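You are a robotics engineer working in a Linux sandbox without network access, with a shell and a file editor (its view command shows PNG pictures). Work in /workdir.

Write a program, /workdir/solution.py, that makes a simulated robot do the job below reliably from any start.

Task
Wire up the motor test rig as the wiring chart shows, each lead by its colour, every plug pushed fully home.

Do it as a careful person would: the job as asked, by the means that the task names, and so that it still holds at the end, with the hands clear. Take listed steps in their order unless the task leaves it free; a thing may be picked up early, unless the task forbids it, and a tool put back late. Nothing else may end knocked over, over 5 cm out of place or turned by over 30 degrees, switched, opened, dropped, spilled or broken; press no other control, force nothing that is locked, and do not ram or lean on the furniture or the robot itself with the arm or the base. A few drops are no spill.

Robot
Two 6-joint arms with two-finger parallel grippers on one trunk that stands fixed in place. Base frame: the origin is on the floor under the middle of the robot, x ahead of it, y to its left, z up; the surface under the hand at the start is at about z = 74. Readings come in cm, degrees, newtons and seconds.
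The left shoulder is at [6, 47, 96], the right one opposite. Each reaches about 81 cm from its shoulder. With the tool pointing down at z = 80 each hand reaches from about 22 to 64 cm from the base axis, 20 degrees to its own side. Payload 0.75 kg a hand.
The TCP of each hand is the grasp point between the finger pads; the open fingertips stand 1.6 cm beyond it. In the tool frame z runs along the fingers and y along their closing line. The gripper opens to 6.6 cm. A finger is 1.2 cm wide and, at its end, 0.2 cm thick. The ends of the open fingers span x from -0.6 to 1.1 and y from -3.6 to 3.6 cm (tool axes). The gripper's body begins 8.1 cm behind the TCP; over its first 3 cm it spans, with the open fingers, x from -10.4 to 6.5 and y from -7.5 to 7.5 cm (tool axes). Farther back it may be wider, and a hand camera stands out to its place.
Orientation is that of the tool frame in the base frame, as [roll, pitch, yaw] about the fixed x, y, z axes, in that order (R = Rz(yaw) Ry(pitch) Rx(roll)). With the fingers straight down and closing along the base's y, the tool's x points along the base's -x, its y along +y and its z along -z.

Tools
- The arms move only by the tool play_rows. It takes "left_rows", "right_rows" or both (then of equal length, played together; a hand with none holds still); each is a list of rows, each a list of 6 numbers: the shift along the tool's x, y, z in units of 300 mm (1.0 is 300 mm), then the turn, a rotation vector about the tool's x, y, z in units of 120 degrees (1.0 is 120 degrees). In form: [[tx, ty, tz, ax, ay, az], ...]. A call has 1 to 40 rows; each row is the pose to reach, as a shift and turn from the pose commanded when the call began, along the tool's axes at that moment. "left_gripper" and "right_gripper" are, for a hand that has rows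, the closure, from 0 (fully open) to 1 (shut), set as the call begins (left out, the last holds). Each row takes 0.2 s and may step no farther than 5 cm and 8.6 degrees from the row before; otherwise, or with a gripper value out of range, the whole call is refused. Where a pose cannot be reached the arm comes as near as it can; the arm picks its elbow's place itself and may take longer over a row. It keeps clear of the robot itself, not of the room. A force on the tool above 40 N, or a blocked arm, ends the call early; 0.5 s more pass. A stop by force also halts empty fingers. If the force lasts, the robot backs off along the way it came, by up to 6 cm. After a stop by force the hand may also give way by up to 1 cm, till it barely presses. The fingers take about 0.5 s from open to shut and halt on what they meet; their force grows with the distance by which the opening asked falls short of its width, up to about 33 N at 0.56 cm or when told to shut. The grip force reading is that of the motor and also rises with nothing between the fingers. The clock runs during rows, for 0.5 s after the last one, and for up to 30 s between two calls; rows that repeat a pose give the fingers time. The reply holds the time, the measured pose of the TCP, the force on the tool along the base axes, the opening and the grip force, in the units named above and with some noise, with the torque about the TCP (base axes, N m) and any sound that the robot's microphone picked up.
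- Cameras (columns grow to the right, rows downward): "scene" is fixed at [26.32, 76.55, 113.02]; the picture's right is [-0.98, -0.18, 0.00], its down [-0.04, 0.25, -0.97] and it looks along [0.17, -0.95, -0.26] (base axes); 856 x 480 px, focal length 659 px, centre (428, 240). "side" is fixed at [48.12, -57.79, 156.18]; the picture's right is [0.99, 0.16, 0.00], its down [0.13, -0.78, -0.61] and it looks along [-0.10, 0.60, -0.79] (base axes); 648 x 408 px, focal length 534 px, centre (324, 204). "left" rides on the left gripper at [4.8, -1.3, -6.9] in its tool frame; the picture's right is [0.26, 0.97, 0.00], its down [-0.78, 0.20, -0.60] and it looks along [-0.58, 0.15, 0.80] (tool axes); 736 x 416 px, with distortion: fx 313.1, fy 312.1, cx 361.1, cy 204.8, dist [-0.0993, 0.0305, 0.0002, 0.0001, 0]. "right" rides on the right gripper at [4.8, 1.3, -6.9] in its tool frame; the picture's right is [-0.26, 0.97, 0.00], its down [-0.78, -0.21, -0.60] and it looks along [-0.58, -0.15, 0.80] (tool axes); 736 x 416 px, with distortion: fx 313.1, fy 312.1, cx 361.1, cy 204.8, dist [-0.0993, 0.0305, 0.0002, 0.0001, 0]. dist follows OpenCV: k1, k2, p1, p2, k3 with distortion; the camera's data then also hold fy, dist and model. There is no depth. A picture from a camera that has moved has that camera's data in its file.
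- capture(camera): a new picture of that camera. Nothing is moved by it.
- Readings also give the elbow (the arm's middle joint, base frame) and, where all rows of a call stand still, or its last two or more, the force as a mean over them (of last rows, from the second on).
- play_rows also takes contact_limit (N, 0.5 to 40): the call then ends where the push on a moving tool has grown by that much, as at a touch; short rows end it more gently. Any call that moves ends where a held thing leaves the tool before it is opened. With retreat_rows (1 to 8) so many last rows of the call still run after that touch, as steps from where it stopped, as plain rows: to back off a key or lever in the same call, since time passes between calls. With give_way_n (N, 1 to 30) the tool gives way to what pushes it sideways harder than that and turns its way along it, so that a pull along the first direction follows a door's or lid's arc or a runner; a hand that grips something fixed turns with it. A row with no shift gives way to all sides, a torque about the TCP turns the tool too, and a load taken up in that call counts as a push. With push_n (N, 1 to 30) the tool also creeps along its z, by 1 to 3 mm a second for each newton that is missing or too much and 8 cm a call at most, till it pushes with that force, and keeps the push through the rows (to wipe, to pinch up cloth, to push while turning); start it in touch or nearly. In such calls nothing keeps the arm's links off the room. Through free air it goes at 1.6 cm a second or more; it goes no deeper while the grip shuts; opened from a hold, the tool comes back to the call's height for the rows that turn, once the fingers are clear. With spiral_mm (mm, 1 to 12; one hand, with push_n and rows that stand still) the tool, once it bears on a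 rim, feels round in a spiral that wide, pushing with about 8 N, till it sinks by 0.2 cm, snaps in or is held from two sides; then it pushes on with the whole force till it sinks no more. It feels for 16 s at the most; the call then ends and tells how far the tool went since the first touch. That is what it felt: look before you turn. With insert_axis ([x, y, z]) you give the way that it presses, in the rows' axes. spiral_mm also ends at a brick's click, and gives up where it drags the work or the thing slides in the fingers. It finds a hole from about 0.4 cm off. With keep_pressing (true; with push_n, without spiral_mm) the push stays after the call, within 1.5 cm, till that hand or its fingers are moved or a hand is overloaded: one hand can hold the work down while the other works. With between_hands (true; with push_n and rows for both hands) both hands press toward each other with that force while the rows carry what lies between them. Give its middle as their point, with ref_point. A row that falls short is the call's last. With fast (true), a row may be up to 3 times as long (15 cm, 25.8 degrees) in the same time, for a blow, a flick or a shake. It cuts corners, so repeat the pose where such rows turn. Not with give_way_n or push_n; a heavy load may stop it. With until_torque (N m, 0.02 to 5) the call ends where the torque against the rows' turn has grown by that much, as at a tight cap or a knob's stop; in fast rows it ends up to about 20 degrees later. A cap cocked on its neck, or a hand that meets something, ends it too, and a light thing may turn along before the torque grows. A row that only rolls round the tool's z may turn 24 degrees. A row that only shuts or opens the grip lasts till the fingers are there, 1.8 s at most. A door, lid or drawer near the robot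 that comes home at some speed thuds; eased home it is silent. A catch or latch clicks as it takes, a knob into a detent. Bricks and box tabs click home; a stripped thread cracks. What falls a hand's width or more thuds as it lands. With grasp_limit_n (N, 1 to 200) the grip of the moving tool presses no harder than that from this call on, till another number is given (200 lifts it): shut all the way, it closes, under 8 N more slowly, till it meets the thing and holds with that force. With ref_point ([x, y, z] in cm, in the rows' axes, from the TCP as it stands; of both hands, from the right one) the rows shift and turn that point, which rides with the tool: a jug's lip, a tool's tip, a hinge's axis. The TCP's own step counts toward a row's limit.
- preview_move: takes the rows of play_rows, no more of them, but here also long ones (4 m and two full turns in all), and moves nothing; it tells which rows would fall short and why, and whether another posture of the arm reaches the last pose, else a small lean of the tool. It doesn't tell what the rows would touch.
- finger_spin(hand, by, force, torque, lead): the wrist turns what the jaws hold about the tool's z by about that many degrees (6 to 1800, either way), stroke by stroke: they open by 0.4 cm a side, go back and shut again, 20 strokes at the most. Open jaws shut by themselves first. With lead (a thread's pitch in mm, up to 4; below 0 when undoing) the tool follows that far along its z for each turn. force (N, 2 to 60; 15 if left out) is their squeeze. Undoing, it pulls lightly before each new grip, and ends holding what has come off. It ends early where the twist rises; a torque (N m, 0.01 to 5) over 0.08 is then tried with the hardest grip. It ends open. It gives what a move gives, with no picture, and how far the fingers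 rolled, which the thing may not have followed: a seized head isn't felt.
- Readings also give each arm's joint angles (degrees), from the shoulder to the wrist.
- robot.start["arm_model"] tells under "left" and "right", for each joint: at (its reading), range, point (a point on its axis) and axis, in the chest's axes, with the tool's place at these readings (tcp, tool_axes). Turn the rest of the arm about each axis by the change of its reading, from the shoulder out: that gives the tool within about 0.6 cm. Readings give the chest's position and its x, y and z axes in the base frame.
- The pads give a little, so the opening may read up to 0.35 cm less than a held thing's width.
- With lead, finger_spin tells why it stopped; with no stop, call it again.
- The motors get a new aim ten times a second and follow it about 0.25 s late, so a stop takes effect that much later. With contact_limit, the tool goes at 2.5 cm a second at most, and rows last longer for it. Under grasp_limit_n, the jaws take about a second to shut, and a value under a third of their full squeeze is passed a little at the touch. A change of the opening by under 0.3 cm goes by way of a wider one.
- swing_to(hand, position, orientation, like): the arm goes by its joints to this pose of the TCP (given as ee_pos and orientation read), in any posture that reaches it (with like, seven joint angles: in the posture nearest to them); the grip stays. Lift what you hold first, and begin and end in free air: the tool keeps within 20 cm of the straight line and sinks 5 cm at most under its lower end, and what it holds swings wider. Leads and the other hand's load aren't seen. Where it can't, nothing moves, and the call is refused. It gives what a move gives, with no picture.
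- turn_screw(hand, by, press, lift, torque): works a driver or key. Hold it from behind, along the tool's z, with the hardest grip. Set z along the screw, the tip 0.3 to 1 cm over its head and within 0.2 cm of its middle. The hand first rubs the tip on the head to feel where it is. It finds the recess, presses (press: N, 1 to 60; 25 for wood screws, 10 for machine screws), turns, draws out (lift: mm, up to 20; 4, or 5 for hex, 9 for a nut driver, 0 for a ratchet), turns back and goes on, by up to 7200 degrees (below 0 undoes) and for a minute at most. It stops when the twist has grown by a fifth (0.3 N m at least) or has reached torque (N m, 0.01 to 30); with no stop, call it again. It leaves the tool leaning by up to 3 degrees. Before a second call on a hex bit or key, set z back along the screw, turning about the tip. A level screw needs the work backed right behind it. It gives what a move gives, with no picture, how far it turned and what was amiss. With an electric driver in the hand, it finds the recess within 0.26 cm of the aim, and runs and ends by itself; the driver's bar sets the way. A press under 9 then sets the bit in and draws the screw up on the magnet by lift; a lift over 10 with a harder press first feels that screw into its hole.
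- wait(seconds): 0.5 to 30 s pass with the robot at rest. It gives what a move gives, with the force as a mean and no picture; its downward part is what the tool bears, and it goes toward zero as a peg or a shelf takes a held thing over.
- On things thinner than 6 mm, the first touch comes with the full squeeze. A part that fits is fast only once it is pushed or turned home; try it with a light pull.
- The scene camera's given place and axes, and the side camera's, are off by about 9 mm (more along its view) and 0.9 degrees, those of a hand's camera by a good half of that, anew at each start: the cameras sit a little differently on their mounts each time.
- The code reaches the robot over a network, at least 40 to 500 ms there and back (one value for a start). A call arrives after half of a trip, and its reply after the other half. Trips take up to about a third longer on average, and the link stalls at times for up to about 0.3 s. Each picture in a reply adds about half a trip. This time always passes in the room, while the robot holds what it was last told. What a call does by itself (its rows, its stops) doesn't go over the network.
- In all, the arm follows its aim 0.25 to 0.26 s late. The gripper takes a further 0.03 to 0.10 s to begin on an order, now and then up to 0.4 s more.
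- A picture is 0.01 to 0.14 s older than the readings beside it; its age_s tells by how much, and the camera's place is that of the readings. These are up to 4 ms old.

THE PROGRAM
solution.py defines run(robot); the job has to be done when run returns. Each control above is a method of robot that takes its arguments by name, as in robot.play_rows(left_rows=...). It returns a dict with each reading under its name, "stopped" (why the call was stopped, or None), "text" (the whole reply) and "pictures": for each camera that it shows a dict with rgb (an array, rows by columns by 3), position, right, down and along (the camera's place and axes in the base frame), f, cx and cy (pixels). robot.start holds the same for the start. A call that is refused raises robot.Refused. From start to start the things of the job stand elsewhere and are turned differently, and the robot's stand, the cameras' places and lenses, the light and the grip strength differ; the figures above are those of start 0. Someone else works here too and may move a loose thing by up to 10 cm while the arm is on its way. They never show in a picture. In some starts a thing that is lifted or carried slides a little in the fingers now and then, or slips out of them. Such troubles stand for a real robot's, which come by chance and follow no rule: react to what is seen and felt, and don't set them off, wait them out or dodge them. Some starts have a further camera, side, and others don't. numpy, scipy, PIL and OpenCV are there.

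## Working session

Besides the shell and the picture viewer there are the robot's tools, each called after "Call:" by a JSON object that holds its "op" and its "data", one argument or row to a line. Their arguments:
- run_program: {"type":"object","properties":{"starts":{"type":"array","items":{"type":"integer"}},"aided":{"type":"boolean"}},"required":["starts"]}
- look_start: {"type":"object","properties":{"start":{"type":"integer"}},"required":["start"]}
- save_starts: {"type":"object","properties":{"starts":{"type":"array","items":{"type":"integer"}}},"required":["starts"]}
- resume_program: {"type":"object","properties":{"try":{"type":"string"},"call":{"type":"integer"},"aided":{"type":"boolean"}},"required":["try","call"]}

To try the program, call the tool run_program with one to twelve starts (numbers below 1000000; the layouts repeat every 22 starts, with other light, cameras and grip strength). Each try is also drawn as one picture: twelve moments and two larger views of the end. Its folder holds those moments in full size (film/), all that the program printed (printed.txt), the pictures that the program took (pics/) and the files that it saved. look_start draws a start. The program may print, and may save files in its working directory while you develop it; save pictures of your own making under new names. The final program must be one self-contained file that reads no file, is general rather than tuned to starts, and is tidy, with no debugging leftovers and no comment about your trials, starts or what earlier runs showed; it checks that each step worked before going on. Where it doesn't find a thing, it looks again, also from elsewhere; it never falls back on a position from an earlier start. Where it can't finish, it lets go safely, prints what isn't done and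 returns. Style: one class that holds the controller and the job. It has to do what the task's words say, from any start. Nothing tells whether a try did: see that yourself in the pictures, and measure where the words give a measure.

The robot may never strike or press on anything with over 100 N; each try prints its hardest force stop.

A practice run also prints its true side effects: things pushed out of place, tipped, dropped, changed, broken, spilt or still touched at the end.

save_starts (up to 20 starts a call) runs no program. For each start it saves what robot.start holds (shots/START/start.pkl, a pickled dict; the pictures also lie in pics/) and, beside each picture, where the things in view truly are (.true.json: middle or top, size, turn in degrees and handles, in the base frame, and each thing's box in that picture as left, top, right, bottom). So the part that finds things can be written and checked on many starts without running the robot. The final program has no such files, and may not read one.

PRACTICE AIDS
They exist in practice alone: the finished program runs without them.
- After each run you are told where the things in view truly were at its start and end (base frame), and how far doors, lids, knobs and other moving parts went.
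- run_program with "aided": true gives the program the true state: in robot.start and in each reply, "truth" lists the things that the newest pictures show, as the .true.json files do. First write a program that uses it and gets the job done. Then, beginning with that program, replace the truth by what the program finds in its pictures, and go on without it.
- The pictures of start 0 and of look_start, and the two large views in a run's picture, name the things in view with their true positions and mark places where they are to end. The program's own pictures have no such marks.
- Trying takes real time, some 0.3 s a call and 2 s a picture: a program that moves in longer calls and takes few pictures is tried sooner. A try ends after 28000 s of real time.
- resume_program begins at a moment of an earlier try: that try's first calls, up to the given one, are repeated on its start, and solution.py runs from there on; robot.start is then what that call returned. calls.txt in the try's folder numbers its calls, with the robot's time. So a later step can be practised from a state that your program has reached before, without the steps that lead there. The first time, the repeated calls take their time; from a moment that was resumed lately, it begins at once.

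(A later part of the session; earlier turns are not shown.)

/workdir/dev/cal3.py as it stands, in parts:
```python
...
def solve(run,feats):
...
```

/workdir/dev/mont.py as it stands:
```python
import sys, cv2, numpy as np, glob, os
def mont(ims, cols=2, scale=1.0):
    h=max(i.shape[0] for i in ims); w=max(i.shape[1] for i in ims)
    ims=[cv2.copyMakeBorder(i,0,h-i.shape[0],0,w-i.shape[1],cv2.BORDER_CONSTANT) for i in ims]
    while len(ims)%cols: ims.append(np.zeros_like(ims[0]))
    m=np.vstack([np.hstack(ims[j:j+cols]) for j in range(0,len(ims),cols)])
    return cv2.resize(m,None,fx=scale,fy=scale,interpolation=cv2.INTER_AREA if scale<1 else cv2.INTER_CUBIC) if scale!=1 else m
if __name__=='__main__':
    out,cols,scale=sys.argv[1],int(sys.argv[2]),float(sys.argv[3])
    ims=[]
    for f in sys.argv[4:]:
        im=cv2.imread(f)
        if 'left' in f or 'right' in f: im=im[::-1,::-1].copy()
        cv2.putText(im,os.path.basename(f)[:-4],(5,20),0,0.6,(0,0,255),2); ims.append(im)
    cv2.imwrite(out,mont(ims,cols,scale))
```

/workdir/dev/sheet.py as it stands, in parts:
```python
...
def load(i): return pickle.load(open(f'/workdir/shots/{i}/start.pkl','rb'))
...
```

```bash
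cd /workdir; cat > dev/p1_geometry.py <<'E'
"""Wire up the motor test rig as its wiring chart shows.

Lengths are in cm and joint angles in degrees. The rig frame has its origin in the middle of the
board's top, x toward the instruments, y to the left and z up. A plug's frame has its origin in
the middle of the barrel and x along the pin.
"""
from itertools import product
from types import SimpleNamespace

import cv2
import numpy as np
from numpy.linalg import inv, norm
from scipy.optimize import linear_sum_assignment
from scipy.spatial.transform import Rotation

# The rig's dimensions.
FACE_X, SOCKET_Z, SOCKET_R = 6.5, 4.0, 0.84
SOCKETS = {"supply -": 30.1, "supply +": 24.5, "ammeter IN": 13.9, "ammeter OUT": 8.7,
           "motor +": 0.0, "motor -": -4.8, "motor S+": -9.6, "motor S-": -14.4,
           "voltmeter +": -23.6, "voltmeter -": -28.8}
FACES = [(27.3, 7.11, 10.6, True), (11.3, 5.36, 10.6, True),  # middle, half width, top, display
         (-7.2, 9.62, 6.8, False), (-26.2, 5.36, 10.6, True)]
BOARD_FRONT, BOARD_SIDE, BOARD_HEIGHT = -16.5, 37.7, 1.4

# The plug's dimensions, along its x axis.
BARREL_R, BARREL_HALF, PIN_R, PIN_END, SLEEVE_END = 0.6, 1.2, 0.2, 3.0, -2.2

# The robot's dimensions.
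HANDS = ("left", "right")
SIDE = {"left": 1, "right": -1}
SHOULDER = {"left": np.array([6.0, 47.0, 96.0]), "right": np.array([6.0, -47.0, 96.0])}
UPPER_ARM, FOREARM, HAND_LENGTH = 30.594, 30.0, 20.0
FULL_OPENING = 6.6
FINGER_END = np.array([[-0.10, 0, 1.42], [0.88, 0, 1.42], [0.88, 0.18, 1.42], [-0.10, 0.18, 1.42]])
FINGER_ROOT = np.array([[-1.5, 0.38, -2.5], [1.67, 0.38, -2.5], [1.67, 1.91, -2.5], [-1.5, 1.91, -2.5]])


# ---------------------------------------------------------------------------------- geometry

def turn(axis, degrees):
    """Rotation about the x (0), y (1) or z (2) axis; the angle may be an array."""
    angle = np.radians(degrees)
    i, j = (axis + 1) % 3, (axis + 2) % 3
    rot = np.zeros(np.shape(angle) + (3, 3))
    rot[..., axis, axis] = 1
    rot[..., i, i] = rot[..., j, j] = np.cos(angle)
    rot[..., j, i], rot[..., i, j] = np.sin(angle), -np.sin(angle)
    return rot


def frame(rot=np.eye(3), at=(0, 0, 0)):
    pose = np.zeros(np.broadcast_shapes(np.shape(rot)[:-2], np.shape(at)[:-1]) + (4, 4))
    pose[..., :3, :3], pose[..., :3, 3], pose[..., 3, 3] = rot, at, 1
    return pose


def shift(x=0.0, y=0.0, z=0.0):
    return frame(at=(x, y, z))


def carry(pose, points):
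    return points @ pose[:3, :3].T + pose[:3, 3]


def unit(vectors):
    return vectors / (norm(vectors, axis=-1, keepdims=True) + 1e-12)


def twist_to_pose(twist):
    return frame(Rotation.from_rotvec(twist[3:]).as_matrix(), twist[:3])


def pose_to_twist(pose):
    return np.r_[pose[:3, 3], Rotation.from_matrix(pose[:3, :3]).as_rotvec()]


def adjoint(pose):
    """Matrix that takes a twist from the axes of the pose to those of its parent."""
    rot, at = pose[:3, :3], pose[:3, 3]
    return np.block([[rot, np.cross(at, rot.T).T], [np.zeros((3, 3)), rot]])


def spread(cm, degrees):
    """Covariance of a twist with these standard deviations."""
    return np.diag(np.r_[np.ones(3) * cm, np.radians(np.ones(3) * degrees)] ** 2)


def tool_rotation(yaw, pitch, roll=0.0):
    """Fingers down, tipped forward by pitch, rolled about the heading, heading at yaw."""
    return turn(2, yaw) @ turn(0, roll) @ turn(1, -np.asarray(pitch)) @ np.diag([-1.0, 1.0, -1.0])


def forward(hand, joints):
    """Tool pose in the base frame, and the twist that a degree of each joint gives.

    The joints are the arm's heading, the upper arm's dip, the elbow's bend and the wrist's three.
    """
    upper = turn(2, joints[0]) @ turn(1, joints[1])
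    fore = upper @ turn(1, joints[2])
    rolled = fore @ turn(0, joints[3])
    tool = rolled @ turn(1, joints[4]) @ turn(0, joints[5])
    elbow = SHOULDER[hand] + UPPER_ARM * upper[:, 0]
    wrist = elbow + FOREARM * fore[:, 0]
    axes = np.array([[0, 0, 1], upper[:, 1], upper[:, 1], fore[:, 0], rolled[:, 1], tool[:, 0]])
    pivots = np.array([SHOULDER[hand]] * 2 + [elbow] + [wrist] * 3)
    twists = np.radians(np.c_[np.cross(pivots, axes), axes].T)
    return frame(tool @ turn(1, 90), wrist + HAND_LENGTH * tool[:, 0]), twists


def inverse(hand, pose):
    """Joints for one or many tool poses; beyond its reach the arm comes out straight."""
    wrist = pose[..., :3, 3] - HAND_LENGTH * pose[..., :3, 2] - SHOULDER[hand]
    x, y, z = np.moveaxis(wrist, -1, 0)
    cosine = (x * x + y * y + z * z - UPPER_ARM ** 2 - FOREARM ** 2) / (2 * UPPER_ARM * FOREARM)
    bend = np.arccos(np.clip(cosine, -1, 1))
    dip = -np.arctan2(z, np.hypot(x, y)) - np.arctan2(FOREARM * np.sin(bend),
                                                      UPPER_ARM + FOREARM * np.cos(bend))
    heading = np.arctan2(y, x)
    fore = turn(2, np.degrees(heading)) @ turn(1, np.degrees(dip + bend))
    rest = np.swapaxes(fore, -1, -2) @ pose[..., :3, :3] @ turn(1, -90)
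    return np.degrees(np.stack([heading, dip, bend, np.arctan2(rest[..., 1, 0], -rest[..., 2, 0]),
                                np.arccos(np.clip(rest[..., 0, 0], -1, 1)),
                                np.arctan2(rest[..., 0, 1], rest[..., 0, 2])], -1))


def nominal_mount(hand):
    """Pose of a hand's camera in the tool frame, as built."""
    side = SIDE[hand]
    rot = [[0.2559 * side, -0.7758, -0.5768], [0.9667, 0.2053 * side, 0.1528 * side], [0, -0.5967, 0.8025]]
    return frame(Rotation.from_matrix(rot).as_matrix(), (4.775, -1.265 * side, -6.975))


# ------------------------------------------------------------------------------ shape models
# An outline is an array of samples: a point, the edge's direction, and the way to its light side.

def straight_edge(start, end, light, count):
    start, end = np.array(start, float), np.array(end, float)
    return [(start + (end - start) * t, unit(end - start), light)
            for t in (np.arange(count) + 0.5) / count]


def rig_outline():
    samples = []

    def rectangle(left, right, bottom, top, inward):
        across, up = round((left - right) / 0.6), round((top - bottom) / 0.6)
        for y, sign in ((left, -inward), (right, inward)):
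            samples.extend(straight_edge((FACE_X, y, bottom + 0.2), (FACE_X, y, top - 0.2), (0, sign, 0), up))
        for z, sign in ((bottom, inward), (top, -inward)):
            samples.extend(straight_edge((FACE_X, left - 0.2, z), (FACE_X, right + 0.2, z), (0, 0, sign), across))

    for middle, half, top, has_display in FACES:
        rectangle(middle + half, middle - half, SOCKET_Z - 3.64, top, 1)
        if has_display:
            rectangle(middle + half - 0.79, middle + half - 6.42, SOCKET_Z + 3.47, SOCKET_Z + 5.71, 1)
    for y, angle in product(SOCKETS.values(), np.arange(24) * np.pi / 12):
        out = np.array([0, np.cos(angle), np.sin(angle)])
        samples.append(((FACE_X, y, SOCKET_Z) + SOCKET_R * out, (0, -out[2], out[1]), out))
    return np.array(samples, float)


def finger_points(points, opening, side):
    """Points of one finger, given with y outward from its tip, in the tool frame."""
    return (np.asarray(points) + (0, opening / 2, 0)) * (1, side, 1)


def finger_outline(hand, opening):
    samples = []
    for side in (1, -1):
        end, root = finger_points(FINGER_END, opening, side), finger_points(FINGER_ROOT, opening, side)
        far = side == SIDE[hand]
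        samples += straight_edge(end[2], root[2], (1, side, 0), 18)[2:-2]
        if far or opening > 2.8:
            samples += straight_edge(end[0], root[0], (-1, 0, 0), 24)[2:-2]
        if far or opening > 5:
            samples += straight_edge(end[0], end[1], (0, 0, 1), 10)[1:-1]
    return np.array(samples, float)


def finger_solids(opening):
    """Point clouds whose convex hulls cover the fingers: a wedge and a knuckle for each."""
    wedge = FINGER_END + (FINGER_ROOT - FINGER_END) * np.linspace(0, 1.35, 8)[:, None, None]
    angle, out = np.meshgrid(np.linspace(0, 2 * np.pi, 48), np.linspace(0, 1, 6))
    z = -4.99 + 1.53 * np.sin(angle)
    knuckle = np.stack([0.09 + 2.6 * np.cos(angle), 0.6 + 2.2 * out - 0.095 * (1 - out) * (z + 4), z], -1)
    return [finger_points(solid.reshape(-1, 3), opening, side) for side in (1, -1) for solid in (wedge, knuckle)]


def barrel_outline(centres, axes, eye):
    """Silhouettes of plug barrels as seen from the eye: points, directions, outward normals."""
    centres, axes = centres[:, None], axes[:, None]
    sight = unit(centres - eye)
    across = unit(np.cross(axes, sight))
    facing = np.where((axes * sight).sum(-1, keepdims=True) > 0, 1, -1)
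    bulge = np.cross(axes, across) * facing
    steps = np.linspace(-0.85, 0.85, 8)[:, None] * BARREL_HALF
    arc = np.radians(np.linspace(25, 155, 8))[:, None]
    points, directions, outward = [], [], []
    for sign in (1, -1):
        points.append(centres + steps * axes + sign * BARREL_R * across)
        directions.append(np.broadcast_to(axes, points[-1].shape))
        outward.append(np.broadcast_to(sign * across, points[-1].shape))
        radial = np.cos(arc) * across + sign * np.sin(arc) * bulge
        points.append(centres + sign * BARREL_HALF * axes + BARREL_R * radial)
        directions.append(np.cross(axes, radial))
        normal = unit(np.cross(directions[-1], sight))
        outward.append(normal * sign * np.sign((normal * axes).sum(-1, keepdims=True)))
    return [np.concatenate(part, 1) for part in (points, directions, outward)]


def plug_outline(plug_in_camera):
    eye = inv(plug_in_camera)[:3, 3]
    barrel = np.stack(barrel_outline(np.zeros((1, 3)), np.array([[1.0, 0, 0]]), eye), 2)[0]
    return barrel


# ----------------------------------------------------------------------------------- pictures

def make_view(picture):
    colour = cv2.GaussianBlur(picture["rgb"].astype("f4"), (0, 0), 0.6)
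    return SimpleNamespace(
        colour=colour, grey=colour.mean(2), hidden=np.zeros(colour.shape[:2], "u1"),
        size=np.array(colour.shape[1::-1]), centre=np.array([picture["cx"], picture["cy"]]),
        focal=np.array([picture["f"], picture.get("fy", picture["f"])]),
        distortion=np.array(picture.get("dist", np.zeros(5)), float))


def project(view, points):
    """Pixels of points that are given in the camera's frame."""
    flat = points[..., :2] / np.maximum(points[..., 2:], 0.3)
    r2 = (flat * flat).sum(-1, keepdims=True)
    flat = flat * (1 + view.distortion[0] * r2 + view.distortion[1] * r2 * r2)
    return np.clip(flat * view.focal + view.centre, -3000, 3000)


def sight_line(view, pixel):
    """Direction, in the camera's frame, in which a pixel looks."""
    distorted = flat = (np.asarray(pixel) - view.centre) / view.focal
    for _ in range(8):
        r2 = flat @ flat
        flat = distorted / (1 + view.distortion[0] * r2 + view.distortion[1] * r2 * r2)
    return unit(np.r_[flat, 1])


def sample(image, pixels, outside=0, method=cv2.INTER_LINEAR):
    grid = pixels.reshape(len(pixels), -1, 2).astype("f4")
    values = cv2.remap(image, grid[..., 0], grid[..., 1], method, borderValue=outside)
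    return values.reshape(pixels.shape[:-1] + image.shape[2:])


def visible(view, pixels):
    inside = ((pixels > 1) & (pixels < view.size - 2)).all(-1)
    return inside & (sample(view.hidden, pixels, 1, cv2.INTER_NEAREST) == 0)


def cover(view, solids, margin):
    """Mask of the convex solids, which are point clouds in the camera's frame."""
    mask = np.zeros_like(view.hidden)
    for points in solids:
        points = points[points[:, 2] > 0.3]
        if len(points) > 2:
            cv2.fillConvexPoly(mask, cv2.convexHull((project(view, points) * 16).astype("i4")), 1, shift=4)
    return cv2.dilate(mask, cv2.getStructuringElement(cv2.MORPH_ELLIPSE, (2 * margin + 1,) * 2))


def project_outline(view, pose, outline):
    """Pixels and normals of an outline at a pose in the camera, and which samples are usable."""
    points = carry(pose, outline[:, 0])
    pixels = project(view, points)
    along, light = (project(view, points + 0.02 * outline[:, k] @ pose[:3, :3].T) - pixels for k in (1, 2))
    normals = unit(along)[:, ::-1] * (-1, 1)
    width = (light * normals).sum(1) / 0.02
    usable = (points[:, 2] > 2) & (norm(points[:, :2], axis=1) < 1.8 * points[:, 2]) & (np.abs(width) > 2.5)
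    return pixels, normals * np.sign(width)[:, None], usable


def edge_slopes(view, pose, points, normals):
    """How far each edge sample moves along its normal with a twist of the object."""
    placed = carry(pose, points)
    steps = project(view, placed[:, None] + 0.01 * pose[:3, :3].T) - project(view, placed)[:, None]
    slopes = (steps * normals[:, None]).sum(2) / 0.01
    return np.c_[slopes, np.cross(points, slopes)]


def find_edges(view, pixels, normals, reach, any_colour):
    """Distance along each normal to the best edge within reach, and whether there is one."""
    steps = np.arange(-reach - 2, reach + 2.01, 0.5)
    sideways = normals[:, None, None, ::-1] * (-1, 1) * np.array([-1.2, 0, 1.2])[:, None]
    grid = pixels[:, None, None] + normals[:, None, None] * steps[:, None, None] + sideways
    grey = sample(view.grey, grid).mean(2)
    if any_colour:
        slope = norm(np.gradient(sample(view.colour, grid).mean(2), axis=1), axis=2)
    else:
        slope = np.gradient(grey, axis=1)
    free = visible(view, grid).all(2)
    inner, contrast = slope[:, 4:-4], 2 * slope[:, 4:-4] / (grey[:, 4:-4] + 20)
    peak = (inner >= slope[:, 3:-5]) & (inner > slope[:, 5:-3]) & (contrast > 0.03)
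    peak &= free[:, 2:-6] & free[:, 4:-4] & free[:, 6:-2]
    score = peak * np.minimum(contrast, 0.25) * np.exp(-0.5 * (steps[4:-4] / reach) ** 2)
    best = score.argmax(1) + 4
    before, top, after = (slope[np.arange(len(best)), best + k] for k in (-1, 0, 1))
    fraction = 0.25 * (before - after) / np.minimum(before - 2 * top + after, -1e-6)
    return steps[best] + fraction, score.max(1) > 0


def fit_outline(view, outline, prior, covariance, reaches, start=None, any_colour=False):
    """Pose of an object in the camera that lays its outline on the picture's edges.

    The outline may be a function of the pose. Twists are taken in the object's own axes.
    """
    pose, stiffness = prior if start is None else start, inv(covariance)
    for reach in reaches:
        samples = outline(pose) if callable(outline) else outline
        pixels, normals, usable = project_outline(view, pose, samples)
        seen = np.flatnonzero(usable & visible(view, pixels))
        if len(seen) < 4:
            return SimpleNamespace(pose=prior, information=np.zeros((6, 6)), matched=0, share=0.0)
        errors, found = find_edges(view, pixels[seen], normals[seen], reach, any_colour)
        used, errors = seen[found], errors[found]
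        slopes = edge_slopes(view, pose, samples[used, 0], normals[used])
        pull, step, scale = stiffness @ pose_to_twist(inv(pose) @ prior), np.zeros(6), reach / 4
        for _ in range(6):
            weights = (1 + ((errors - slopes @ step) / scale) ** 2) ** -2 / (1.5 * scale) ** 2
            information = slopes.T @ (slopes * weights[:, None])
            step = np.linalg.solve(stiffness + information, pull + slopes.T @ (weights * errors))
        pose = pose @ twist_to_pose(step)
    matched = int((np.abs(errors - slopes @ step) < 0.8).sum())
    return SimpleNamespace(pose=pose, information=information, matched=matched, share=matched / len(seen))


def slide_outline(view, outline, poses, reach):
    """Slide the outline over the picture from each pose; the best places, as poses, first."""
    reach = int(reach)
    slopes = [np.clip(cv2.Sobel(np.log(view.grey + 20), -1, k, 1 - k) / 8, -0.15, 0.15) for k in (1, 0)]
    slopes = [np.pad(cv2.GaussianBlur(s * (view.hidden == 0), (0, 0), 1.5), 2 * reach) for s in slopes]
    places = []
    for pose in poses:
        pixels, normals, usable = project_outline(view, pose, outline)
        usable &= ((pixels > 1 - reach) & (pixels < view.size + reach - 1)).all(1)
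        if not usable.any():
            continue
        score = np.zeros((2 * reach + 1,) * 2, "f4")
        for (x, y), (nx, ny) in zip(np.round(pixels[usable]).astype(int) + reach, normals[usable].astype("f4")):
            window = np.s_[y:y + 2 * reach + 1, x:x + 2 * reach + 1]
            score += nx * slopes[0][window] + ny * slopes[1][window]
        y, x = np.unravel_index(score.argmax(), score.shape)
        middle = np.clip(pixels[usable].mean(0), 0.2 * view.size, 0.8 * view.size)
        swing = np.cross(sight_line(view, middle), sight_line(view, middle + (x - reach, y - reach)))
        places.append((score.max(), twist_to_pose(np.r_[0, 0, 0, swing]) @ pose))
    return [pose for _, pose in sorted(places, key=lambda place: -place[0])]


RIG_OUTLINE = rig_outline()
E
cat > dev/off1.py <<'E'
from p1_geometry import *
import pickle,sys,time
from mont import mont
np.set_printoptions(precision=2, suppress=True, linewidth=200)
# finger fit on all start pictures
out=[];ims=[]
for i in range(26):
    s=pickle.load(open(f'/workdir/shots/{i}/start.pkl','rb'))
    for h in HANDS:
        v=make_view(s['pictures'][h]); P=inv(nominal_mount(h)); ol=finger_outline(h,6.6)
        cov=adjoint(nominal_mount(h))@spread(.4,.45)@adjoint(nominal_mount(h)).T
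        F=[fit_outline(v,ol,P,cov,(12,8,5,3,2,2),st) for st in slide_outline(v,ol,[shift(z=z)@P for z in(-.8,0,.8)],40)]
        f=max(F,key=lambda f:f.matched); d=pose_to_twist(P@inv(f.pose)); d[3:]*=57.3; out.append(np.r_[d,f.share])
out=np.array(out); print(out.mean(0),out.std(0),out.min(0),out.max(0),sep='\n'); print(np.sort(out[:,-1])[:12])
E
time python3 dev/off1.py
```

```text
[-0.01  0.1  -0.07 -0.06  0.04  0.01  0.95]
[0.33 0.31 0.54 0.25 0.25 0.34 0.07]
[-0.79 -0.41 -1.15 -0.59 -0.65 -0.63  0.55]
[0.79 0.68 0.89 0.52 0.48 0.91 1.  ]
[0.55 0.77 0.8  0.82 0.88 0.92 0.92 0.92 0.93 0.93 0.93 0.94]
real	0m7.820s
user	0m6.788s
sys	0m0.602s
```

```bash
cd /workdir; cat > dev/p2_base.py <<'E'
from p1_geometry import *

# What each joint trails its command by while it moves up and down, and its play in the gears.
LAG_UP = np.array([0.15, 0.50, 0.45, 0.25, 0.15, 0.25])
LAG_DOWN = np.array([-0.17, -1.50, -0.42, -0.25, -0.42, -0.25])
JOINT_PLAY = np.array([0.06, 0.06, 0.06, 0.2, 0.2, 0.2])
UNKNOWNS = {"rig": np.s_[0:6], ("left", "joints"): np.s_[6:12], ("left", "mount"): np.s_[12:18],
            ("right", "joints"): np.s_[18:24], ("right", "mount"): np.s_[24:30]}
PRIOR_SIGMA = np.r_[4, 4, 1, np.radians([0.05, 0.05, 5]),
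                    np.tile(np.r_[1.0, 0.5, 0.5, 2.5, 2.5, 2.5, 0.35, 0.35, 0.55, np.radians([0.4] * 3)], 2)]


class Base:
    def __init__(self, robot):
        self.robot = robot
        self.reading = robot.start
        self.command = {hand: self.joints(hand) for hand in HANDS}
        self.rig_guess = None
        self.errors = np.zeros(len(PRIOR_SIGMA))
        self.covariance = np.diag(PRIOR_SIGMA ** 2)
        self.sightings = []
        self.residual = {hand: np.eye(4) for hand in HANDS}

    # ------------------------------------------------------------------------- calibration

    def joints(self, hand):
        rot = Rotation.from_euler("xyz", self.reading[f"{hand}_orientation"], degrees=True).as_matrix()
        return inverse(hand, frame(rot, self.reading[f"{hand}_ee_pos"]))

    def opening(self, hand):
        return self.reading[f"{hand}_grip_width"]

    def rig(self):
        return self.rig_guess @ twist_to_pose(self.errors[UNKNOWNS["rig"]])

    def mount(self, hand):
        return nominal_mount(hand) @ twist_to_pose(self.errors[UNKNOWNS[hand, "mount"]])

    def predict(self, hand, joints):
        """Pose of the rig (of the fingers, without joints) in a hand's camera.

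        Also gives its slopes against the unknowns and the scatter of single pictures.
        """
        slopes = np.zeros((6, len(self.errors)))
        if joints is None:
            slopes[:, UNKNOWNS[hand, "mount"]] = -adjoint(self.mount(hand))
            return inv(self.mount(hand)), slopes, spread(0.02, 0.15)
        tool, twists = forward(hand, joints + self.errors[UNKNOWNS[hand, "joints"]])
        to_rig = inv(self.rig())
        camera = to_rig @ tool @ self.mount(hand)
        twists, at_tool = adjoint(to_rig) @ twists, adjoint(to_rig @ tool)
        slopes[:, UNKNOWNS["rig"]] = np.eye(6)
        slopes[:, UNKNOWNS[hand, "joints"]] = -twists
        slopes[:, UNKNOWNS[hand, "mount"]] = -adjoint(camera)
        scatter = twists * JOINT_PLAY ** 2 @ twists.T + at_tool @ spread(0.04, 0.08) @ at_tool.T
        return inv(camera), slopes, scatter

    def calibrate(self):
        """Fit the rig's place, the joints' offsets and the cameras' mounts to all sightings."""
        for tolerance in (200, 40, 20):
            normal, pull = np.diag(PRIOR_SIGMA ** -2), -self.errors / PRIOR_SIGMA ** 2
            for hand, joints, fit in self.sightings:
                pose, slopes, scatter = self.predict(hand, joints)
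                weight = np.linalg.solve(np.eye(6) + fit.information @ scatter, fit.information)
                misfit = pose_to_twist(inv(pose) @ fit.pose)
                if fit is not self.sightings[-1][2] or tolerance < 200:
                    weight = weight / (1 + misfit @ weight @ misfit / tolerance)
                normal = normal + slopes.T @ weight @ slopes
                pull = pull + slopes.T @ weight @ misfit
            self.covariance = inv(normal)
            self.errors = self.errors + self.covariance @ pull

    def match(self, view, hand, joints, outline, looseness=1.0):
        """Fit an outline near where it is expected, searching as widely as the doubt asks."""
        prior, slopes, scatter = self.predict(hand, joints)
        doubt = looseness * (slopes @ self.covariance @ slopes.T + scatter)
        pixels, normals, usable = project_outline(view, prior, outline)
        usable &= visible(view, pixels)
        if usable.sum() < 8:
            return SimpleNamespace(pose=prior, information=np.zeros((6, 6)), matched=0, share=0.0)
        slopes = edge_slopes(view, prior, outline[usable, 0], normals[usable])
        sigma = np.sqrt(np.percentile((slopes @ doubt * slopes).sum(1), 80))
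        starts = [prior]
        if sigma > 2.5:
            random = np.random.default_rng(0)
            draws = random.multivariate_normal(np.zeros(6), doubt, int(min(sigma, 24)))
            poses = [prior] + [prior @ twist_to_pose(draw) for draw in draws]
            starts += slide_outline(view, outline, poses, min(3 * sigma + 4, 60))[:3]
        reaches = (10, 8, 6, 4, 3, 2, 2) if sigma > 2.5 else (6, 4, 3, 2, 2)
        fits = [fit_outline(view, outline, prior, doubt, reaches, start) for start in starts]
        return max(fits, key=lambda fit: fit.matched)

    def hide_fingers(self, view, hand):
        solids = [carry(inv(self.mount(hand)), solid) for solid in finger_solids(self.opening(hand))]
        view.hidden = cover(view, solids, 2)

    def learn_mount(self, view, hand):
        fit = self.match(view, hand, None, finger_outline(hand, self.opening(hand)))
        if fit.share > 0.7:
            self.sightings.append((hand, None, fit))
            self.calibrate()
        return fit

    def learn_pose(self, view, hand):
        """Place the camera against the rig's edges; sets view.rig, the rig's pose in the camera."""
        joints = self.joints(hand)
        fit = self.match(view, hand, joints, RIG_OUTLINE)
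        view.placed = fit.matched >= 25 and fit.share > 0.5
        if view.placed:
            self.sightings.append((hand, joints, fit))
            self.calibrate()
        expected = self.predict(hand, joints)[0]
        view.rig = fit.pose if view.placed else expected
        view.fit = fit
        self.residual[hand] = inv(view.rig) @ expected

    def tool(self, hand):
        """Where the tool truly is, in the rig frame."""
        return self.residual[hand] @ inv(self.predict(hand, self.joints(hand))[0]) @ inv(self.mount(hand))

    def joints_for(self, hand, tool):
        """Joint readings at which the tool truly is at a pose in the rig frame."""
        return inverse(hand, self.rig() @ inv(self.residual[hand]) @ tool) - self.errors[UNKNOWNS[hand, "joints"]]
E
cat > dev/off2.py <<'E'
from p2_base import *
import pickle,sys,time
from mont import mont
np.set_printoptions(precision=2, suppress=True, linewidth=200)
ALL={}
for run in ('004_start0','004_start9','004_start2'):
    D=pickle.load(open(f'/workdir/runs/{run}/log.pkl','rb')); b=Base(SimpleNamespace(start=D['start'])); b.rig_guess=D['G']@shift(1,-1,75.4)
    for h in HANDS: b.learn_mount(make_view(D['start']['pictures'][h]),h)
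    t=time.time(); R=[]
    for e in D['log']:
        h=e['cam']
        if h=='scene': continue
        b.reading=e['read']; v=make_view(e['pic'])
        if 3<b.opening(h)<4 and sum(s[0]==h and s[1] is None for s in b.sightings)<3: b.learn_mount(v,h)
        b.hide_fingers(v,h); b.learn_pose(v,h); R.append((h,b.joints(h),v.fit,v.placed,e))
    print(run,time.time()-t,'placed',np.mean([r[3] for r in R]),'share',np.percentile([r[2].share for r in R],[5,25,50]))
    print(' rig',pose_to_twist(inv(D['G'])@b.rig())*[1,1,1,57.3,57.3,57.3])
    for h in HANDS:
        E=[]
        for hh,q,f,pl,e in R:
            if hh==h and pl and f.matched>100:
                E.append(pose_to_twist(b.mount(h)@b.predict(h,q)[0]@inv(f.pose)@inv(b.mount(h)))*[1,1,1,57.3,57.3,57.3])
        print(' ',h,b.errors[UNKNOWNS[h,'joints']],b.errors[UNKNOWNS[h,'mount']]*[1,1,1,57.3,57.3,57.3],'res',np.std(E,0))
    ALL[run]=(b.errors,b.rig_guess,R,D['start'])
pickle.dump(ALL,open('/workdir/dev/off2.pkl','wb'))
E
time python3 dev/off2.py
```

```text
004_start0 25.46167254447937 placed 1.0 share [0.88 0.95 0.97]
 rig [-0.38 -0.7  75.71  0.1  -0.11 -0.08]
  left [ 0.71 -0.77  0.15 -4.12  0.11 -0.87] [-0.43 -0.02  0.19  0.46 -0.3  -0.16] res [0.05 0.06 0.04 0.12 0.15 0.12]
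  right [-0.34 -0.16  0.13 -0.37  1.75  0.83] [-0.69  0.21  0.23 -0.59  0.8   0.05] res [0.04 0.04 0.02 0.06 0.08 0.05]
004_start9 22.759839057922363 placed 1.0 share [0.89 0.94 0.97]
 rig [-0.36  0.13 75.53  0.03 -0.1   0.24]
  left [-0.04  0.08 -0.13  0.79  1.55 -0.26] [-0.28  0.28  0.53  0.78 -0.15 -0.15] res [0.05 0.04 0.02 0.06 0.07 0.07]
  right [ 0.78 -0.23  0.23 -0.09 -0.86 -1.88] [ 0.44  0.33  0.29  0.32 -0.34 -0.11] res [0.05 0.04 0.02 0.1  0.11 0.05]
004_start2 23.306123971939087 placed 0.9861111111111112 share [0.83 0.93 0.97]
 rig [ 0.3   0.36 75.29 -0.01 -0.08  0.72]
  left [-0.02  0.29  0.08  2.34  0.48  0.88] [-0.25  0.02  0.16 -0.13  0.02 -0.09] res [0.05 0.04 0.02 0.08 0.07 0.07]
  right [ 2.34  0.59 -0.53 -3.03 -3.17  1.  ] [-0.23 -0.3   0.71 -0.25 -0.26  0.82] res [0.06 0.06 0.04 0.11 0.13 0.08]
real	1m16.624s
user	1m14.340s
sys	0m2.296s
```

```bash
cd /workdir; cat > dev/off3.py <<'E'
from p2_base import *
import p1_geometry as g
import pickle,sys,time
from mont import mont
from scipy.optimize import least_squares
np.set_printoptions(precision=2, suppress=True, linewidth=200)
ALL=pickle.load(open('/workdir/dev/off2.pkl','rb'))
PL=[('red',-14.3,1),('red',-10.7,1),('black',-7.3,1),('black',-3.7,1),('yellow',-14.3,-1),('yellow',-10.7,-1),('green',-7.3,-1),('green',-3.7,-1),('blue',-.3,-1),('blue',3.3,-1)]
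strips=[]
for run,(err,rg,R,st) in ALL.items():
    b=Base(SimpleNamespace(start=st)); b.errors=err; b.rig_guess=rg; V=[]
    for h,q,f,pl,e in R:
        if f.matched<60: continue
        b.reading=e['read']; v=make_view(e['pic']); b.hide_fingers(v,h); v.rig=f.pose; V.append(v)
    res=[]
    for c,x,s in PL[1::2]+PL[:1]:
        P=frame(turn(2,-90*s),(x-.25,s*5.7+.1,.6)); dim=np.array([.6,1.2])
        for reach in(8,6,4,3,2,2):
            H=np.diag([1,1,1,1e6,1e6,100,1,1.]); r=np.zeros(8); n=0; best=None
            for v in V:
                O=v.rig@P
                if O[2,3]>24 or O[2,3]<4: continue
                g.BARREL_R,g.BARREL_HALF=dim; ol=plug_outline(O); px,nr,us=project_outline(v,O,ol); us&=visible(v,px)
                if us.sum()<26: continue
                e,fo=find_edges(v,px[us],nr[us],reach,True); J=edge_slopes(v,O,ol[us,0],nr[us])
                Kd=np.c_[(J[:,1:3]*unit(ol[us,0,1:])).sum(1),J[:,0]*np.sign(ol[us,0,0])*(np.abs(ol[us,0,0])>dim[1]-.01)]
                J=np.c_[J,Kd]; w=fo/(1+(e/(reach/2.5))**2)**2; H+=J.T@(J*w[:,None]); r+=J.T@(w*e); n+=1
                sc=abs(unit(inv(O)[:3,3])[0])+O[2,3]/30
                if best is None or sc<best[0]: best=(sc,v)
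            d=np.linalg.solve(H,r); P=P@twist_to_pose(d[:6]); dim+=d[6:]
        res.append(np.r_[P[:3,3]-(x,s*5.3,0),dim,n])
        if best:
            v=best[1]; O=v.rig@P; eye=unit(inv(O)[:3,3]); ac=unit(np.cross([1,0,0],eye)); S,Tt=np.meshgrid(np.arange(-160,160)/40,np.arange(-40,40)/40)
            strips.append(sample(v.colour,project(v,carry(O,S[...,None]*[1,0,0]+Tt[...,None]*ac)))[:,:,::-1].astype('u1').copy())
            for k in range(0,320,40): strips[-1][:8,k]=(0,0,255)
    print(run); print(np.array(res))
cv2.imwrite('/workdir/v/a.png',mont(strips,3,1.3))
E
time python3 dev/off3.py
```

```text
004_start0
[[-0.    0.69  0.68  0.59  1.18 16.  ]
 [-0.09  0.63  0.58  0.69  1.08 31.  ]
 [ 0.03 -0.19  0.66  0.57  1.28 13.  ]
 [-0.08 -0.23  0.58  0.68  1.17 23.  ]
 [-0.08 -0.21  0.55  0.68  1.2  25.  ]
 [-0.01  0.74  0.7   0.58  1.25 11.  ]]
004_start9
[[-0.01  0.68  0.65  0.59  1.16 12.  ]
 [-0.06  0.66  0.58  0.67  1.1  26.  ]
 [ 0.   -0.15  0.74  0.57  1.24 12.  ]
 [-0.05 -0.2   0.57  0.67  1.22 24.  ]
 [-0.06 -0.19  0.54  0.67  1.25 17.  ]
 [-0.03  0.64  0.67  0.59  1.13  9.  ]]
004_start2
[[-0.09  0.62  0.65  0.66  1.06 16.  ]
 [-0.07  0.64  0.61  0.68  1.08 28.  ]
 [-0.06 -0.29  0.62  0.68  1.17 11.  ]
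 [-0.07 -0.21  0.61  0.68  1.23 27.  ]
 [-0.1  -0.19  0.58  0.68  1.23 26.  ]
 [-0.04  0.73  0.72  0.58  1.23  9.  ]]
real	0m23.595s
user	0m19.658s
sys	0m2.243s
```

View /workdir/v/a.png

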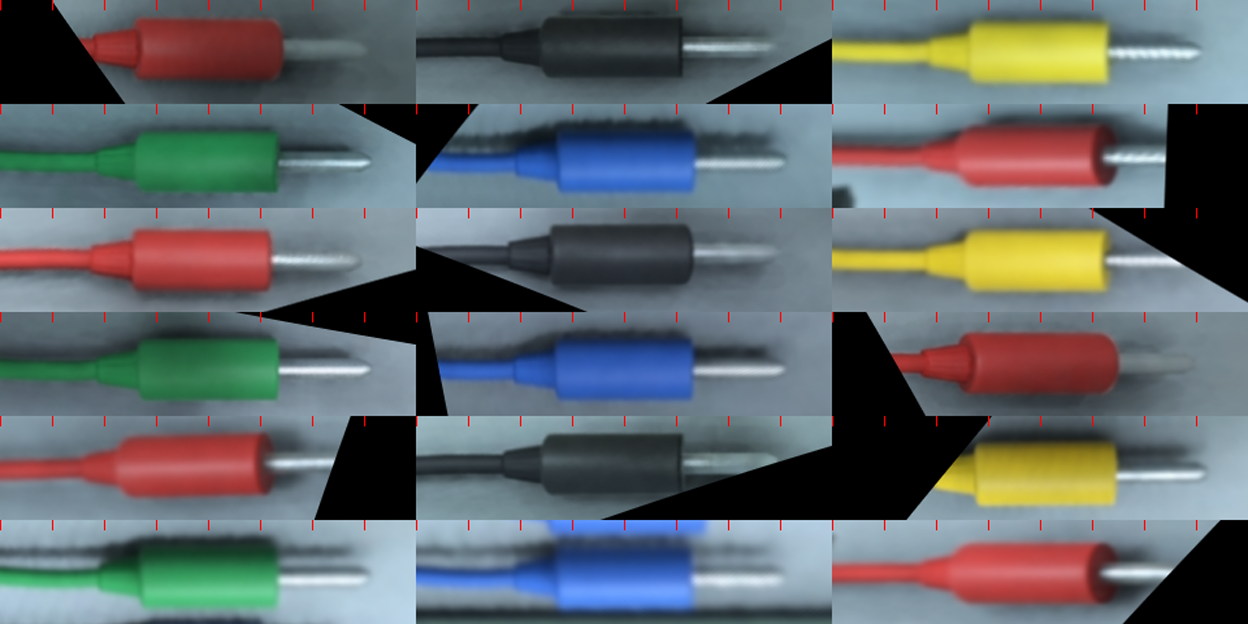

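```bash
cd /workdir; python3 - <<'E'
import re
s=open('dev/p1_geometry.py').read()
s=s.replace("FACE_X, SOCKET_Z, SOCKET_R = 6.5, 4.0, 0.84","FACE_X, SOCKET_Z, SOCKET_R = 6.5, 3.9, 0.84")
s=s.replace("10.6, True)","10.5, True)").replace("9.62, 6.8,","9.62, 6.7,")
s=s.replace("0.6, 1.2, 0.2, 3.0, -2.2","0.585, 1.3, 0.2, 3.1, -2.1")
s=s.replace("""    return SimpleNamespace(
        colour=colour, grey=colour.mean(2), hidden""","""    grey = colour.mean(2)
    return SimpleNamespace(
        colour=colour, grey=grey, signal=grey, ceiling=0.25, hidden""")
s=s.replace("""    if any_colour:
        slope = norm(np.gradient(sample(view.colour, grid).mean(2), axis=1), axis=2)
    else:
        slope = np.gradient(grey, axis=1)
""","""    slope = np.gradient(sample(view.signal, grid).mean(2), axis=1)
""").replace(", any_colour=False","").replace(", any_colour","").replace("np.minimum(contrast, 0.25)","np.minimum(contrast, view.ceiling)")
open('dev/p1_geometry.py','w').write(s)
s=open('dev/p2_base.py').read()
s=s.replace("JOINT_PLAY = np.array([0.06, 0.06, 0.06, 0.2, 0.2, 0.2])","JOINT_PLAY = np.array([0.04, 0.04, 0.04, 0.12, 0.12, 0.12])")
s=s.replace("""        self.rig_guess = None
""","""        self.lag = {hand: np.array([LAG_DOWN, LAG_UP]) for hand in HANDS}
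        self.rig_guess = None
""")
s+='''
    # ------------------------------------------------------------------------------ motion

    def rows(self, hand, commands):
        origin = inv(forward(hand, self.command[hand])[0])
        twists = [pose_to_twist(origin @ forward(hand, joints)[0]) for joints in commands]
        return [(twist / np.r_[[30.0] * 3, [np.radians(120)] * 3]).tolist() for twist in twists]

    def paced(self, hand, path, pace):
        """Joint waypoints cut into steps of at most pace cm and a like turn."""
        steps = []
        for start, end in zip(path, path[1:]):
            poses = [forward(hand, start + (end - start) * t)[0] for t in np.linspace(0, 1, 7)]
            twists = np.array([pose_to_twist(inv(a) @ b) for a, b in zip(poses, poses[1:])])
            size = max(norm(twists[:, :3], axis=1).max() / pace,
                       np.degrees(norm(twists[:, 3:], axis=1).max()) / min(3 * pace, 7.5))
            count = max(int(np.ceil(6 * size)), 1)
            steps += [start + (end - start) * (k + 1) / count for k in range(count)]
        return steps

    def lead(self, hand, steps):
        """Commands that make the joints, which trail by their friction, pass through the steps."""
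        at = self.joints(hand)
        lag, commands = self.command[hand] - at, []
        for joints in steps:
            moving = np.abs(joints - at) > 0.04
            wanted = np.where(joints > at, np.maximum(self.lag[hand][1], lag), np.minimum(self.lag[hand][0], lag))
            lag, at = np.where(moving, wanted, lag), np.where(moving, joints, at)
            commands.append(joints + lag)
        return commands

    def play(self, hand, commands, opening=None, **options):
        if opening is not None:
            options[f"{hand}_gripper"] = float(np.clip(1 - opening / FULL_OPENING, 0, 1))
        self.reading = self.robot.play_rows(**{f"{hand}_rows": self.rows(hand, commands)}, **options)
        self.command[hand] = commands[-1]

    def move(self, hand, path, pace=2.5, **options):
        start = self.joints(hand)
        steps = self.paced(hand, [start] + list(path), pace)
        commands = self.lead(hand, steps)
        self.play(hand, commands + commands[-1:], **options)
        last = steps[-1] - (steps[-3] if len(steps) > 2 else start)
        lag = self.command[hand] - self.joints(hand)
        for joint in np.flatnonzero((np.abs(last) > 0.04) & ((self.joints(hand) - start) * np.sign(last) > 0.06)):
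            self.lag[hand][int(last[joint] > 0), joint] = lag[joint]

    def look(self, hand, fingers=False):
        view = make_view(self.robot.capture(camera=hand)["pictures"][hand])
        if fingers:
            self.learn_mount(view, hand)
        self.hide_fingers(view, hand)
        self.learn_pose(view, hand)
        return view
'''
open('dev/p2_base.py','w').write(s)
E
cat > dev/dbg.py <<'E'
import numpy as np, pickle
np.set_printoptions(precision=2, suppress=True, linewidth=220)
class Tap:
    """Logs every call and reply."""
    def __init__(s,robot): s.r=robot; s.start=robot.start; s.Refused=robot.Refused; s.log=[]; s.truth=robot.start.get('truth')
    def __getattr__(s,n):
        def f(**kw):
            r=getattr(s.r,n)(**kw); s.log.append((n,kw,r))
            if n=='capture' and r.get('truth'): s.truth=r['truth']
            if n!='capture':
                x=[l for l in r['text'].split('\n') if not l.startswith(('left_','right_','clock','chest','left joints','right joints'))]
                if x: print('   >>',len(s.log),x)
            return r
        return f
    def save(s): pickle.dump(dict(start=s.start,log=s.log),open('log.pkl','wb'))
E
cat > solution.py <<'E'
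import sys; sys.path.insert(0,'/workdir/dev')
from p2_base import *
from dbg import Tap
def run(robot):
    robot=Tap(robot)
    try: job(robot)
    finally: robot.save()
def job(robot):
    b=Base(robot); t=[x for x in robot.start['truth'] if 'rig' in x['name']][0]
    G=frame(turn(2,t['yaw']+90),t['centre'][:2]+[75.4]); b.rig_guess=G; h='left'
    b.learn_mount(make_view(robot.start['pictures'][h]),h)
    def go(T,n=1,**kw):
        for i in range(n):
            b.move(h,[b.joints_for(h,T)],**kw); e=pose_to_twist(inv(T)@b.tool(h))
            print('go',T[:3,3],'err',b.tool(h)[:3,3]-T[:3,3],np.degrees(e[3:]),'lag',b.command[h]-b.joints(h),'F',b.reading[h+'_wrist_force'],b.opening(h),b.reading[h+'_gripper_force'])
            if norm(e[:3])<.06: break
    def look(**k):
        v=b.look(h,**k); print('look',len(robot.log),v.fit.matched,round(v.fit.share,2),'resid',b.tool(h)[:3,3]-carry(inv(b.residual[h]),b.tool(h)[:3,3]),[(carry(inv(G),np.array(x['centre']))+[0,.23,0],x.get('tilt')) for x in robot.truth if x['name']=='black plug'])
    go(frame(tool_rotation(0,25),(-10,18,12))); look()
    go(frame(tool_rotation(-30,25,-20),(-10,20,8)),opening=3.2); look(fingers=True)
    go(frame(tool_rotation(-70,25),(-8,14,8))); look()
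    th=25; plug=frame(turn(2,-90),(-3.75,6.0,.6))
    R=tool_rotation(0,th); low=R@FINGER_END[1]; mid=R@np.array([.39,0,1.0])
    hold=frame(R,(-.15-mid[0],0,-.6+.12-low[2]))
    T=plug@hold
    go(shift(z=2.5)@T,3); look()
    go(T,3,pace=.8); look()
    b.play(h,[b.command[h]]*5,opening=0); print('closed',b.opening(h),b.reading[h+'_gripper_force']); look()
    hold=inv(plug)@b.tool(h); print('hold',hold[:3,3])
    go(shift(z=5)@T,pace=1); look()
    S=lambda gap: shift(FACE_X-PIN_END-gap,SOCKETS['supply -'],SOCKET_Z)@hold
    go(shift(-4,-8,2)@S(3),pace=2); look()
    go(S(3),2); look()
    go(S(1),4,pace=.5); look()
    go(S(.4),4,pace=.5); look()
    keep=b.lag[h].copy(); q0=b.joints(h); c0=b.command[h].copy(); qa=b.joints_for(h,S(.4))
    for g in np.arange(0,-3.3,-.4):
        b.play(h,[c0+b.joints_for(h,S(g))-qa]*2)
        print('push',round(g,1),'tip',carry(b.tool(h)@inv(hold),np.array([PIN_END,0,0]))-(FACE_X,SOCKETS['supply -'],SOCKET_Z),'lag',b.command[h]-b.joints(h),'F',b.reading[h+'_wrist_force'],b.opening(h)); look()
    b.play(h,[b.joints(h)]*2); b.play(h,[b.command[h]]*4,opening=3); look()
    go(shift(-2,0,4)@b.tool(h)); look(); robot.capture(camera='scene')
E
```

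```text
(no output)
```

Call:
{"op": "run_program", "data": {
  "starts": [0],
  "aided": true
}}

```text
start 0: the program ran to its end; ended at 57 s after 57 calls; force stops 1, the hardest at 40 N; side effects: none; picture: runs/005_start0/film.png
truly, at the start (base frame, cm): red test lead middle [35.6, 10.3, 75.7]; red plug middle [33.8, -3.1, 76.0], turned 180.0 degrees; red plug middle [37.4, -3.1, 76.0], turned 1.0 degrees; yellow test lead middle [35.7, -27.1, 75.7]; yellow plug middle [33.8, -13.7, 76.0], turned 0.0 degrees; yellow plug middle [37.5, -13.7, 76.0], turned 180.0 degrees; black test lead middle [42.6, 13.4, 75.6]; black plug middle [40.8, -3.1, 76.0], turned 0.0 degrees; black plug middle [44.4, -3.0, 76.0], turned 0.0 degrees; green test lead middle [42.7, -27.0, 75.7]; green plug middle [40.8, -13.7, 76.0], turned 177.0 degrees; green plug middle [44.4, -13.7, 76.0], turned 180.0 degrees; blue test lead middle [49.7, -27.0, 75.7]; blue plug middle [47.8, -13.6, 76.0], turned 180.0 degrees; blue plug middle [51.4, -13.6, 76.0], turned 179.0 degrees; motor test rig middle [48.1, -8.3, 81.0], turned -90.0 degrees
truly, at the end (base frame, cm): red test lead middle [35.6, 10.3, 75.7]; red plug middle [33.8, -3.1, 76.0], turned 178.0 degrees; red plug middle [37.4, -3.1, 76.0], turned 12.0 degrees; yellow test lead middle [35.7, -27.1, 75.7]; yellow plug middle [33.8, -13.7, 76.0], turned 0.0 degrees; yellow plug middle [37.5, -13.7, 76.0], turned 180.0 degrees; black test lead middle [41.5, 15.2, 75.8]; black plug middle [40.8, -3.1, 76.0], turned 1.0 degrees; black plug middle [50.2, 20.2, 76.0], turned -35.0 degrees; green test lead middle [42.7, -27.0, 75.7]; green plug middle [40.8, -13.7, 76.0], turned 163.0 degrees;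 green plug middle [44.4, -13.7, 76.0], turned 179.0 degrees; blue test lead middle [49.7, -27.1, 75.7]; blue plug middle [47.8, -13.6, 76.0], turned 180.0 degrees; blue plug middle [51.4, -13.6, 76.0], turned 179.0 degrees; motor test rig middle [48.1, -8.3, 81.0], turned -90.0 degrees
 5.43,  0.6 ]), 90), (array([ 3.9 , 30.03,  4.4 ]), 91)]
push -0.8 tip [0.12 0.07 0.53] lag [ 0.68 -0.08 -1.24  1.55 -0.29 -0.19] F [-25.2, 13.2, -0.1] 1.03
look 39 82 0.88 resid [ 0.01  0.04 -0.07] [(array([-7.3 ,  5.43,  0.6 ]), 90), (array([ 3.9 , 30.03,  4.6 ]), 90)]
push -1.2 tip [0.21 0.02 0.53] lag [ 0.95  0.2  -1.71  1.47 -0.36  0.33] F [-31.2, 15.8, 4.1] 1.03
look 41 83 0.89 resid [-0.02  0.04 -0.06] [(array([-7.3 ,  5.43,  0.6 ]), 90), (array([ 3.9 , 29.93,  4.6 ]), 90)]
   >> 42 ['stops so far: 1, the hardest at 40 N', 'stopped in row 2 (left hand): the force on the tool passed its limit at 40 N (the readings are from after the stop); the commanded pose is now the measured one']
push -1.6 tip [ 0.14 -0.16  0.35] lag [ 1.37  0.22 -1.82  2.07 -1.01  0.37] F [7.0, -5.4, 0.5] 1.04
look 43 82 0.89 resid [ 0.01  0.05 -0.06] [(array([-7.3 ,  5.43,  0.6 ]), 90), (array([ 3.9 , 29.83,  4.5 ]), 91)]
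   >> 44 ['stops so far: 1, the hardest at 40 N']
push -2.0 tip [ 0.17 -0.14  0.34] lag [ 1.54  0.71 -2.76  1.91 -0.64  0.55] F [-11.7, 6.0, 0.7] 1.03
look 45 82 0.89 resid [ 0.    0.04 -0.06] [(array([-7.3 ,  5.43,  0.6 ]), 90), (array([ 3.9 , 29.83,  4.5 ]), 91)]
   >> 46 ['stops so far: 1, the hardest at 40 N']
push -2.4 tip [ 0.2  -0.19  0.38] lag [ 1.77  1.08 -3.2   2.24 -0.95  0.65] F [-22.9, 11.7, 3.3] 1.03
look 47 83 0.88 resid [-0.01  0.06 -0.06] [(array([-7.3 ,  5.43,  0.6 ]), 90), (array([ 3.9 , 29.73,  4.5 ]), 90)]
   >> 48 ['stops so far: 1, the hardest at 40 N']
push -2.8 tip [ 0.21 -0.32  0.16] lag [ 2.06  1.06 -3.42  2.66 -1.32  0.61] F [-27.8, 13.9, 5.4] 1.03
look 49 78 0.92 resid [-0.01  0.05 -0.05] [(array([-7.3 ,  5.43,  0.6 ]), 90), (array([ 3.9 , 29.63,  4.3 ]), 90)]
   >> 50 ['stops so far: 1, the hardest at 40 N']
push -3.2 tip [ 0.29 -0.34 -0.16] lag [ 2.25  0.98 -3.86  2.65 -1.23  0.94] F [-35.5, 14.9, 4.8] 1.04
look 51 68 0.87 resid [-0.03  0.05 -0.03] [(array([-7.3 ,  5.43,  0.6 ]), 90), (array([ 3.9 , 29.63,  4.1 ]), 94)]
   >> 52 ['stops so far: 1, the hardest at 40 N']
   >> 53 ['stops so far: 1, the hardest at 40 N']
look 54 60 1.0 resid [-0.    0.05 -0.05] [(array([-7.3 ,  5.43,  0.6 ]), 90), (array([ 2.1 , 28.73,  0.6 ]), 90)]
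   >> 55 ['stops so far: 1, the hardest at 40 N']
go [-0.42 29.25  7.85] err [-1.6  -0.44 -0.38] [-0.44  1.77  0.84] lag [ 1.34 -1.   -1.02  1.66 -0.96  0.61] F [12.4, -8.1, -5.9] 3.06 0.0
look 56 103 0.94 resid [ 0.03  0.05 -0.  ] [(array([-7.3 ,  5.43,  0.6 ]), 90), (array([ 2.1 , 28.73,  0.6 ]), 90)]
```

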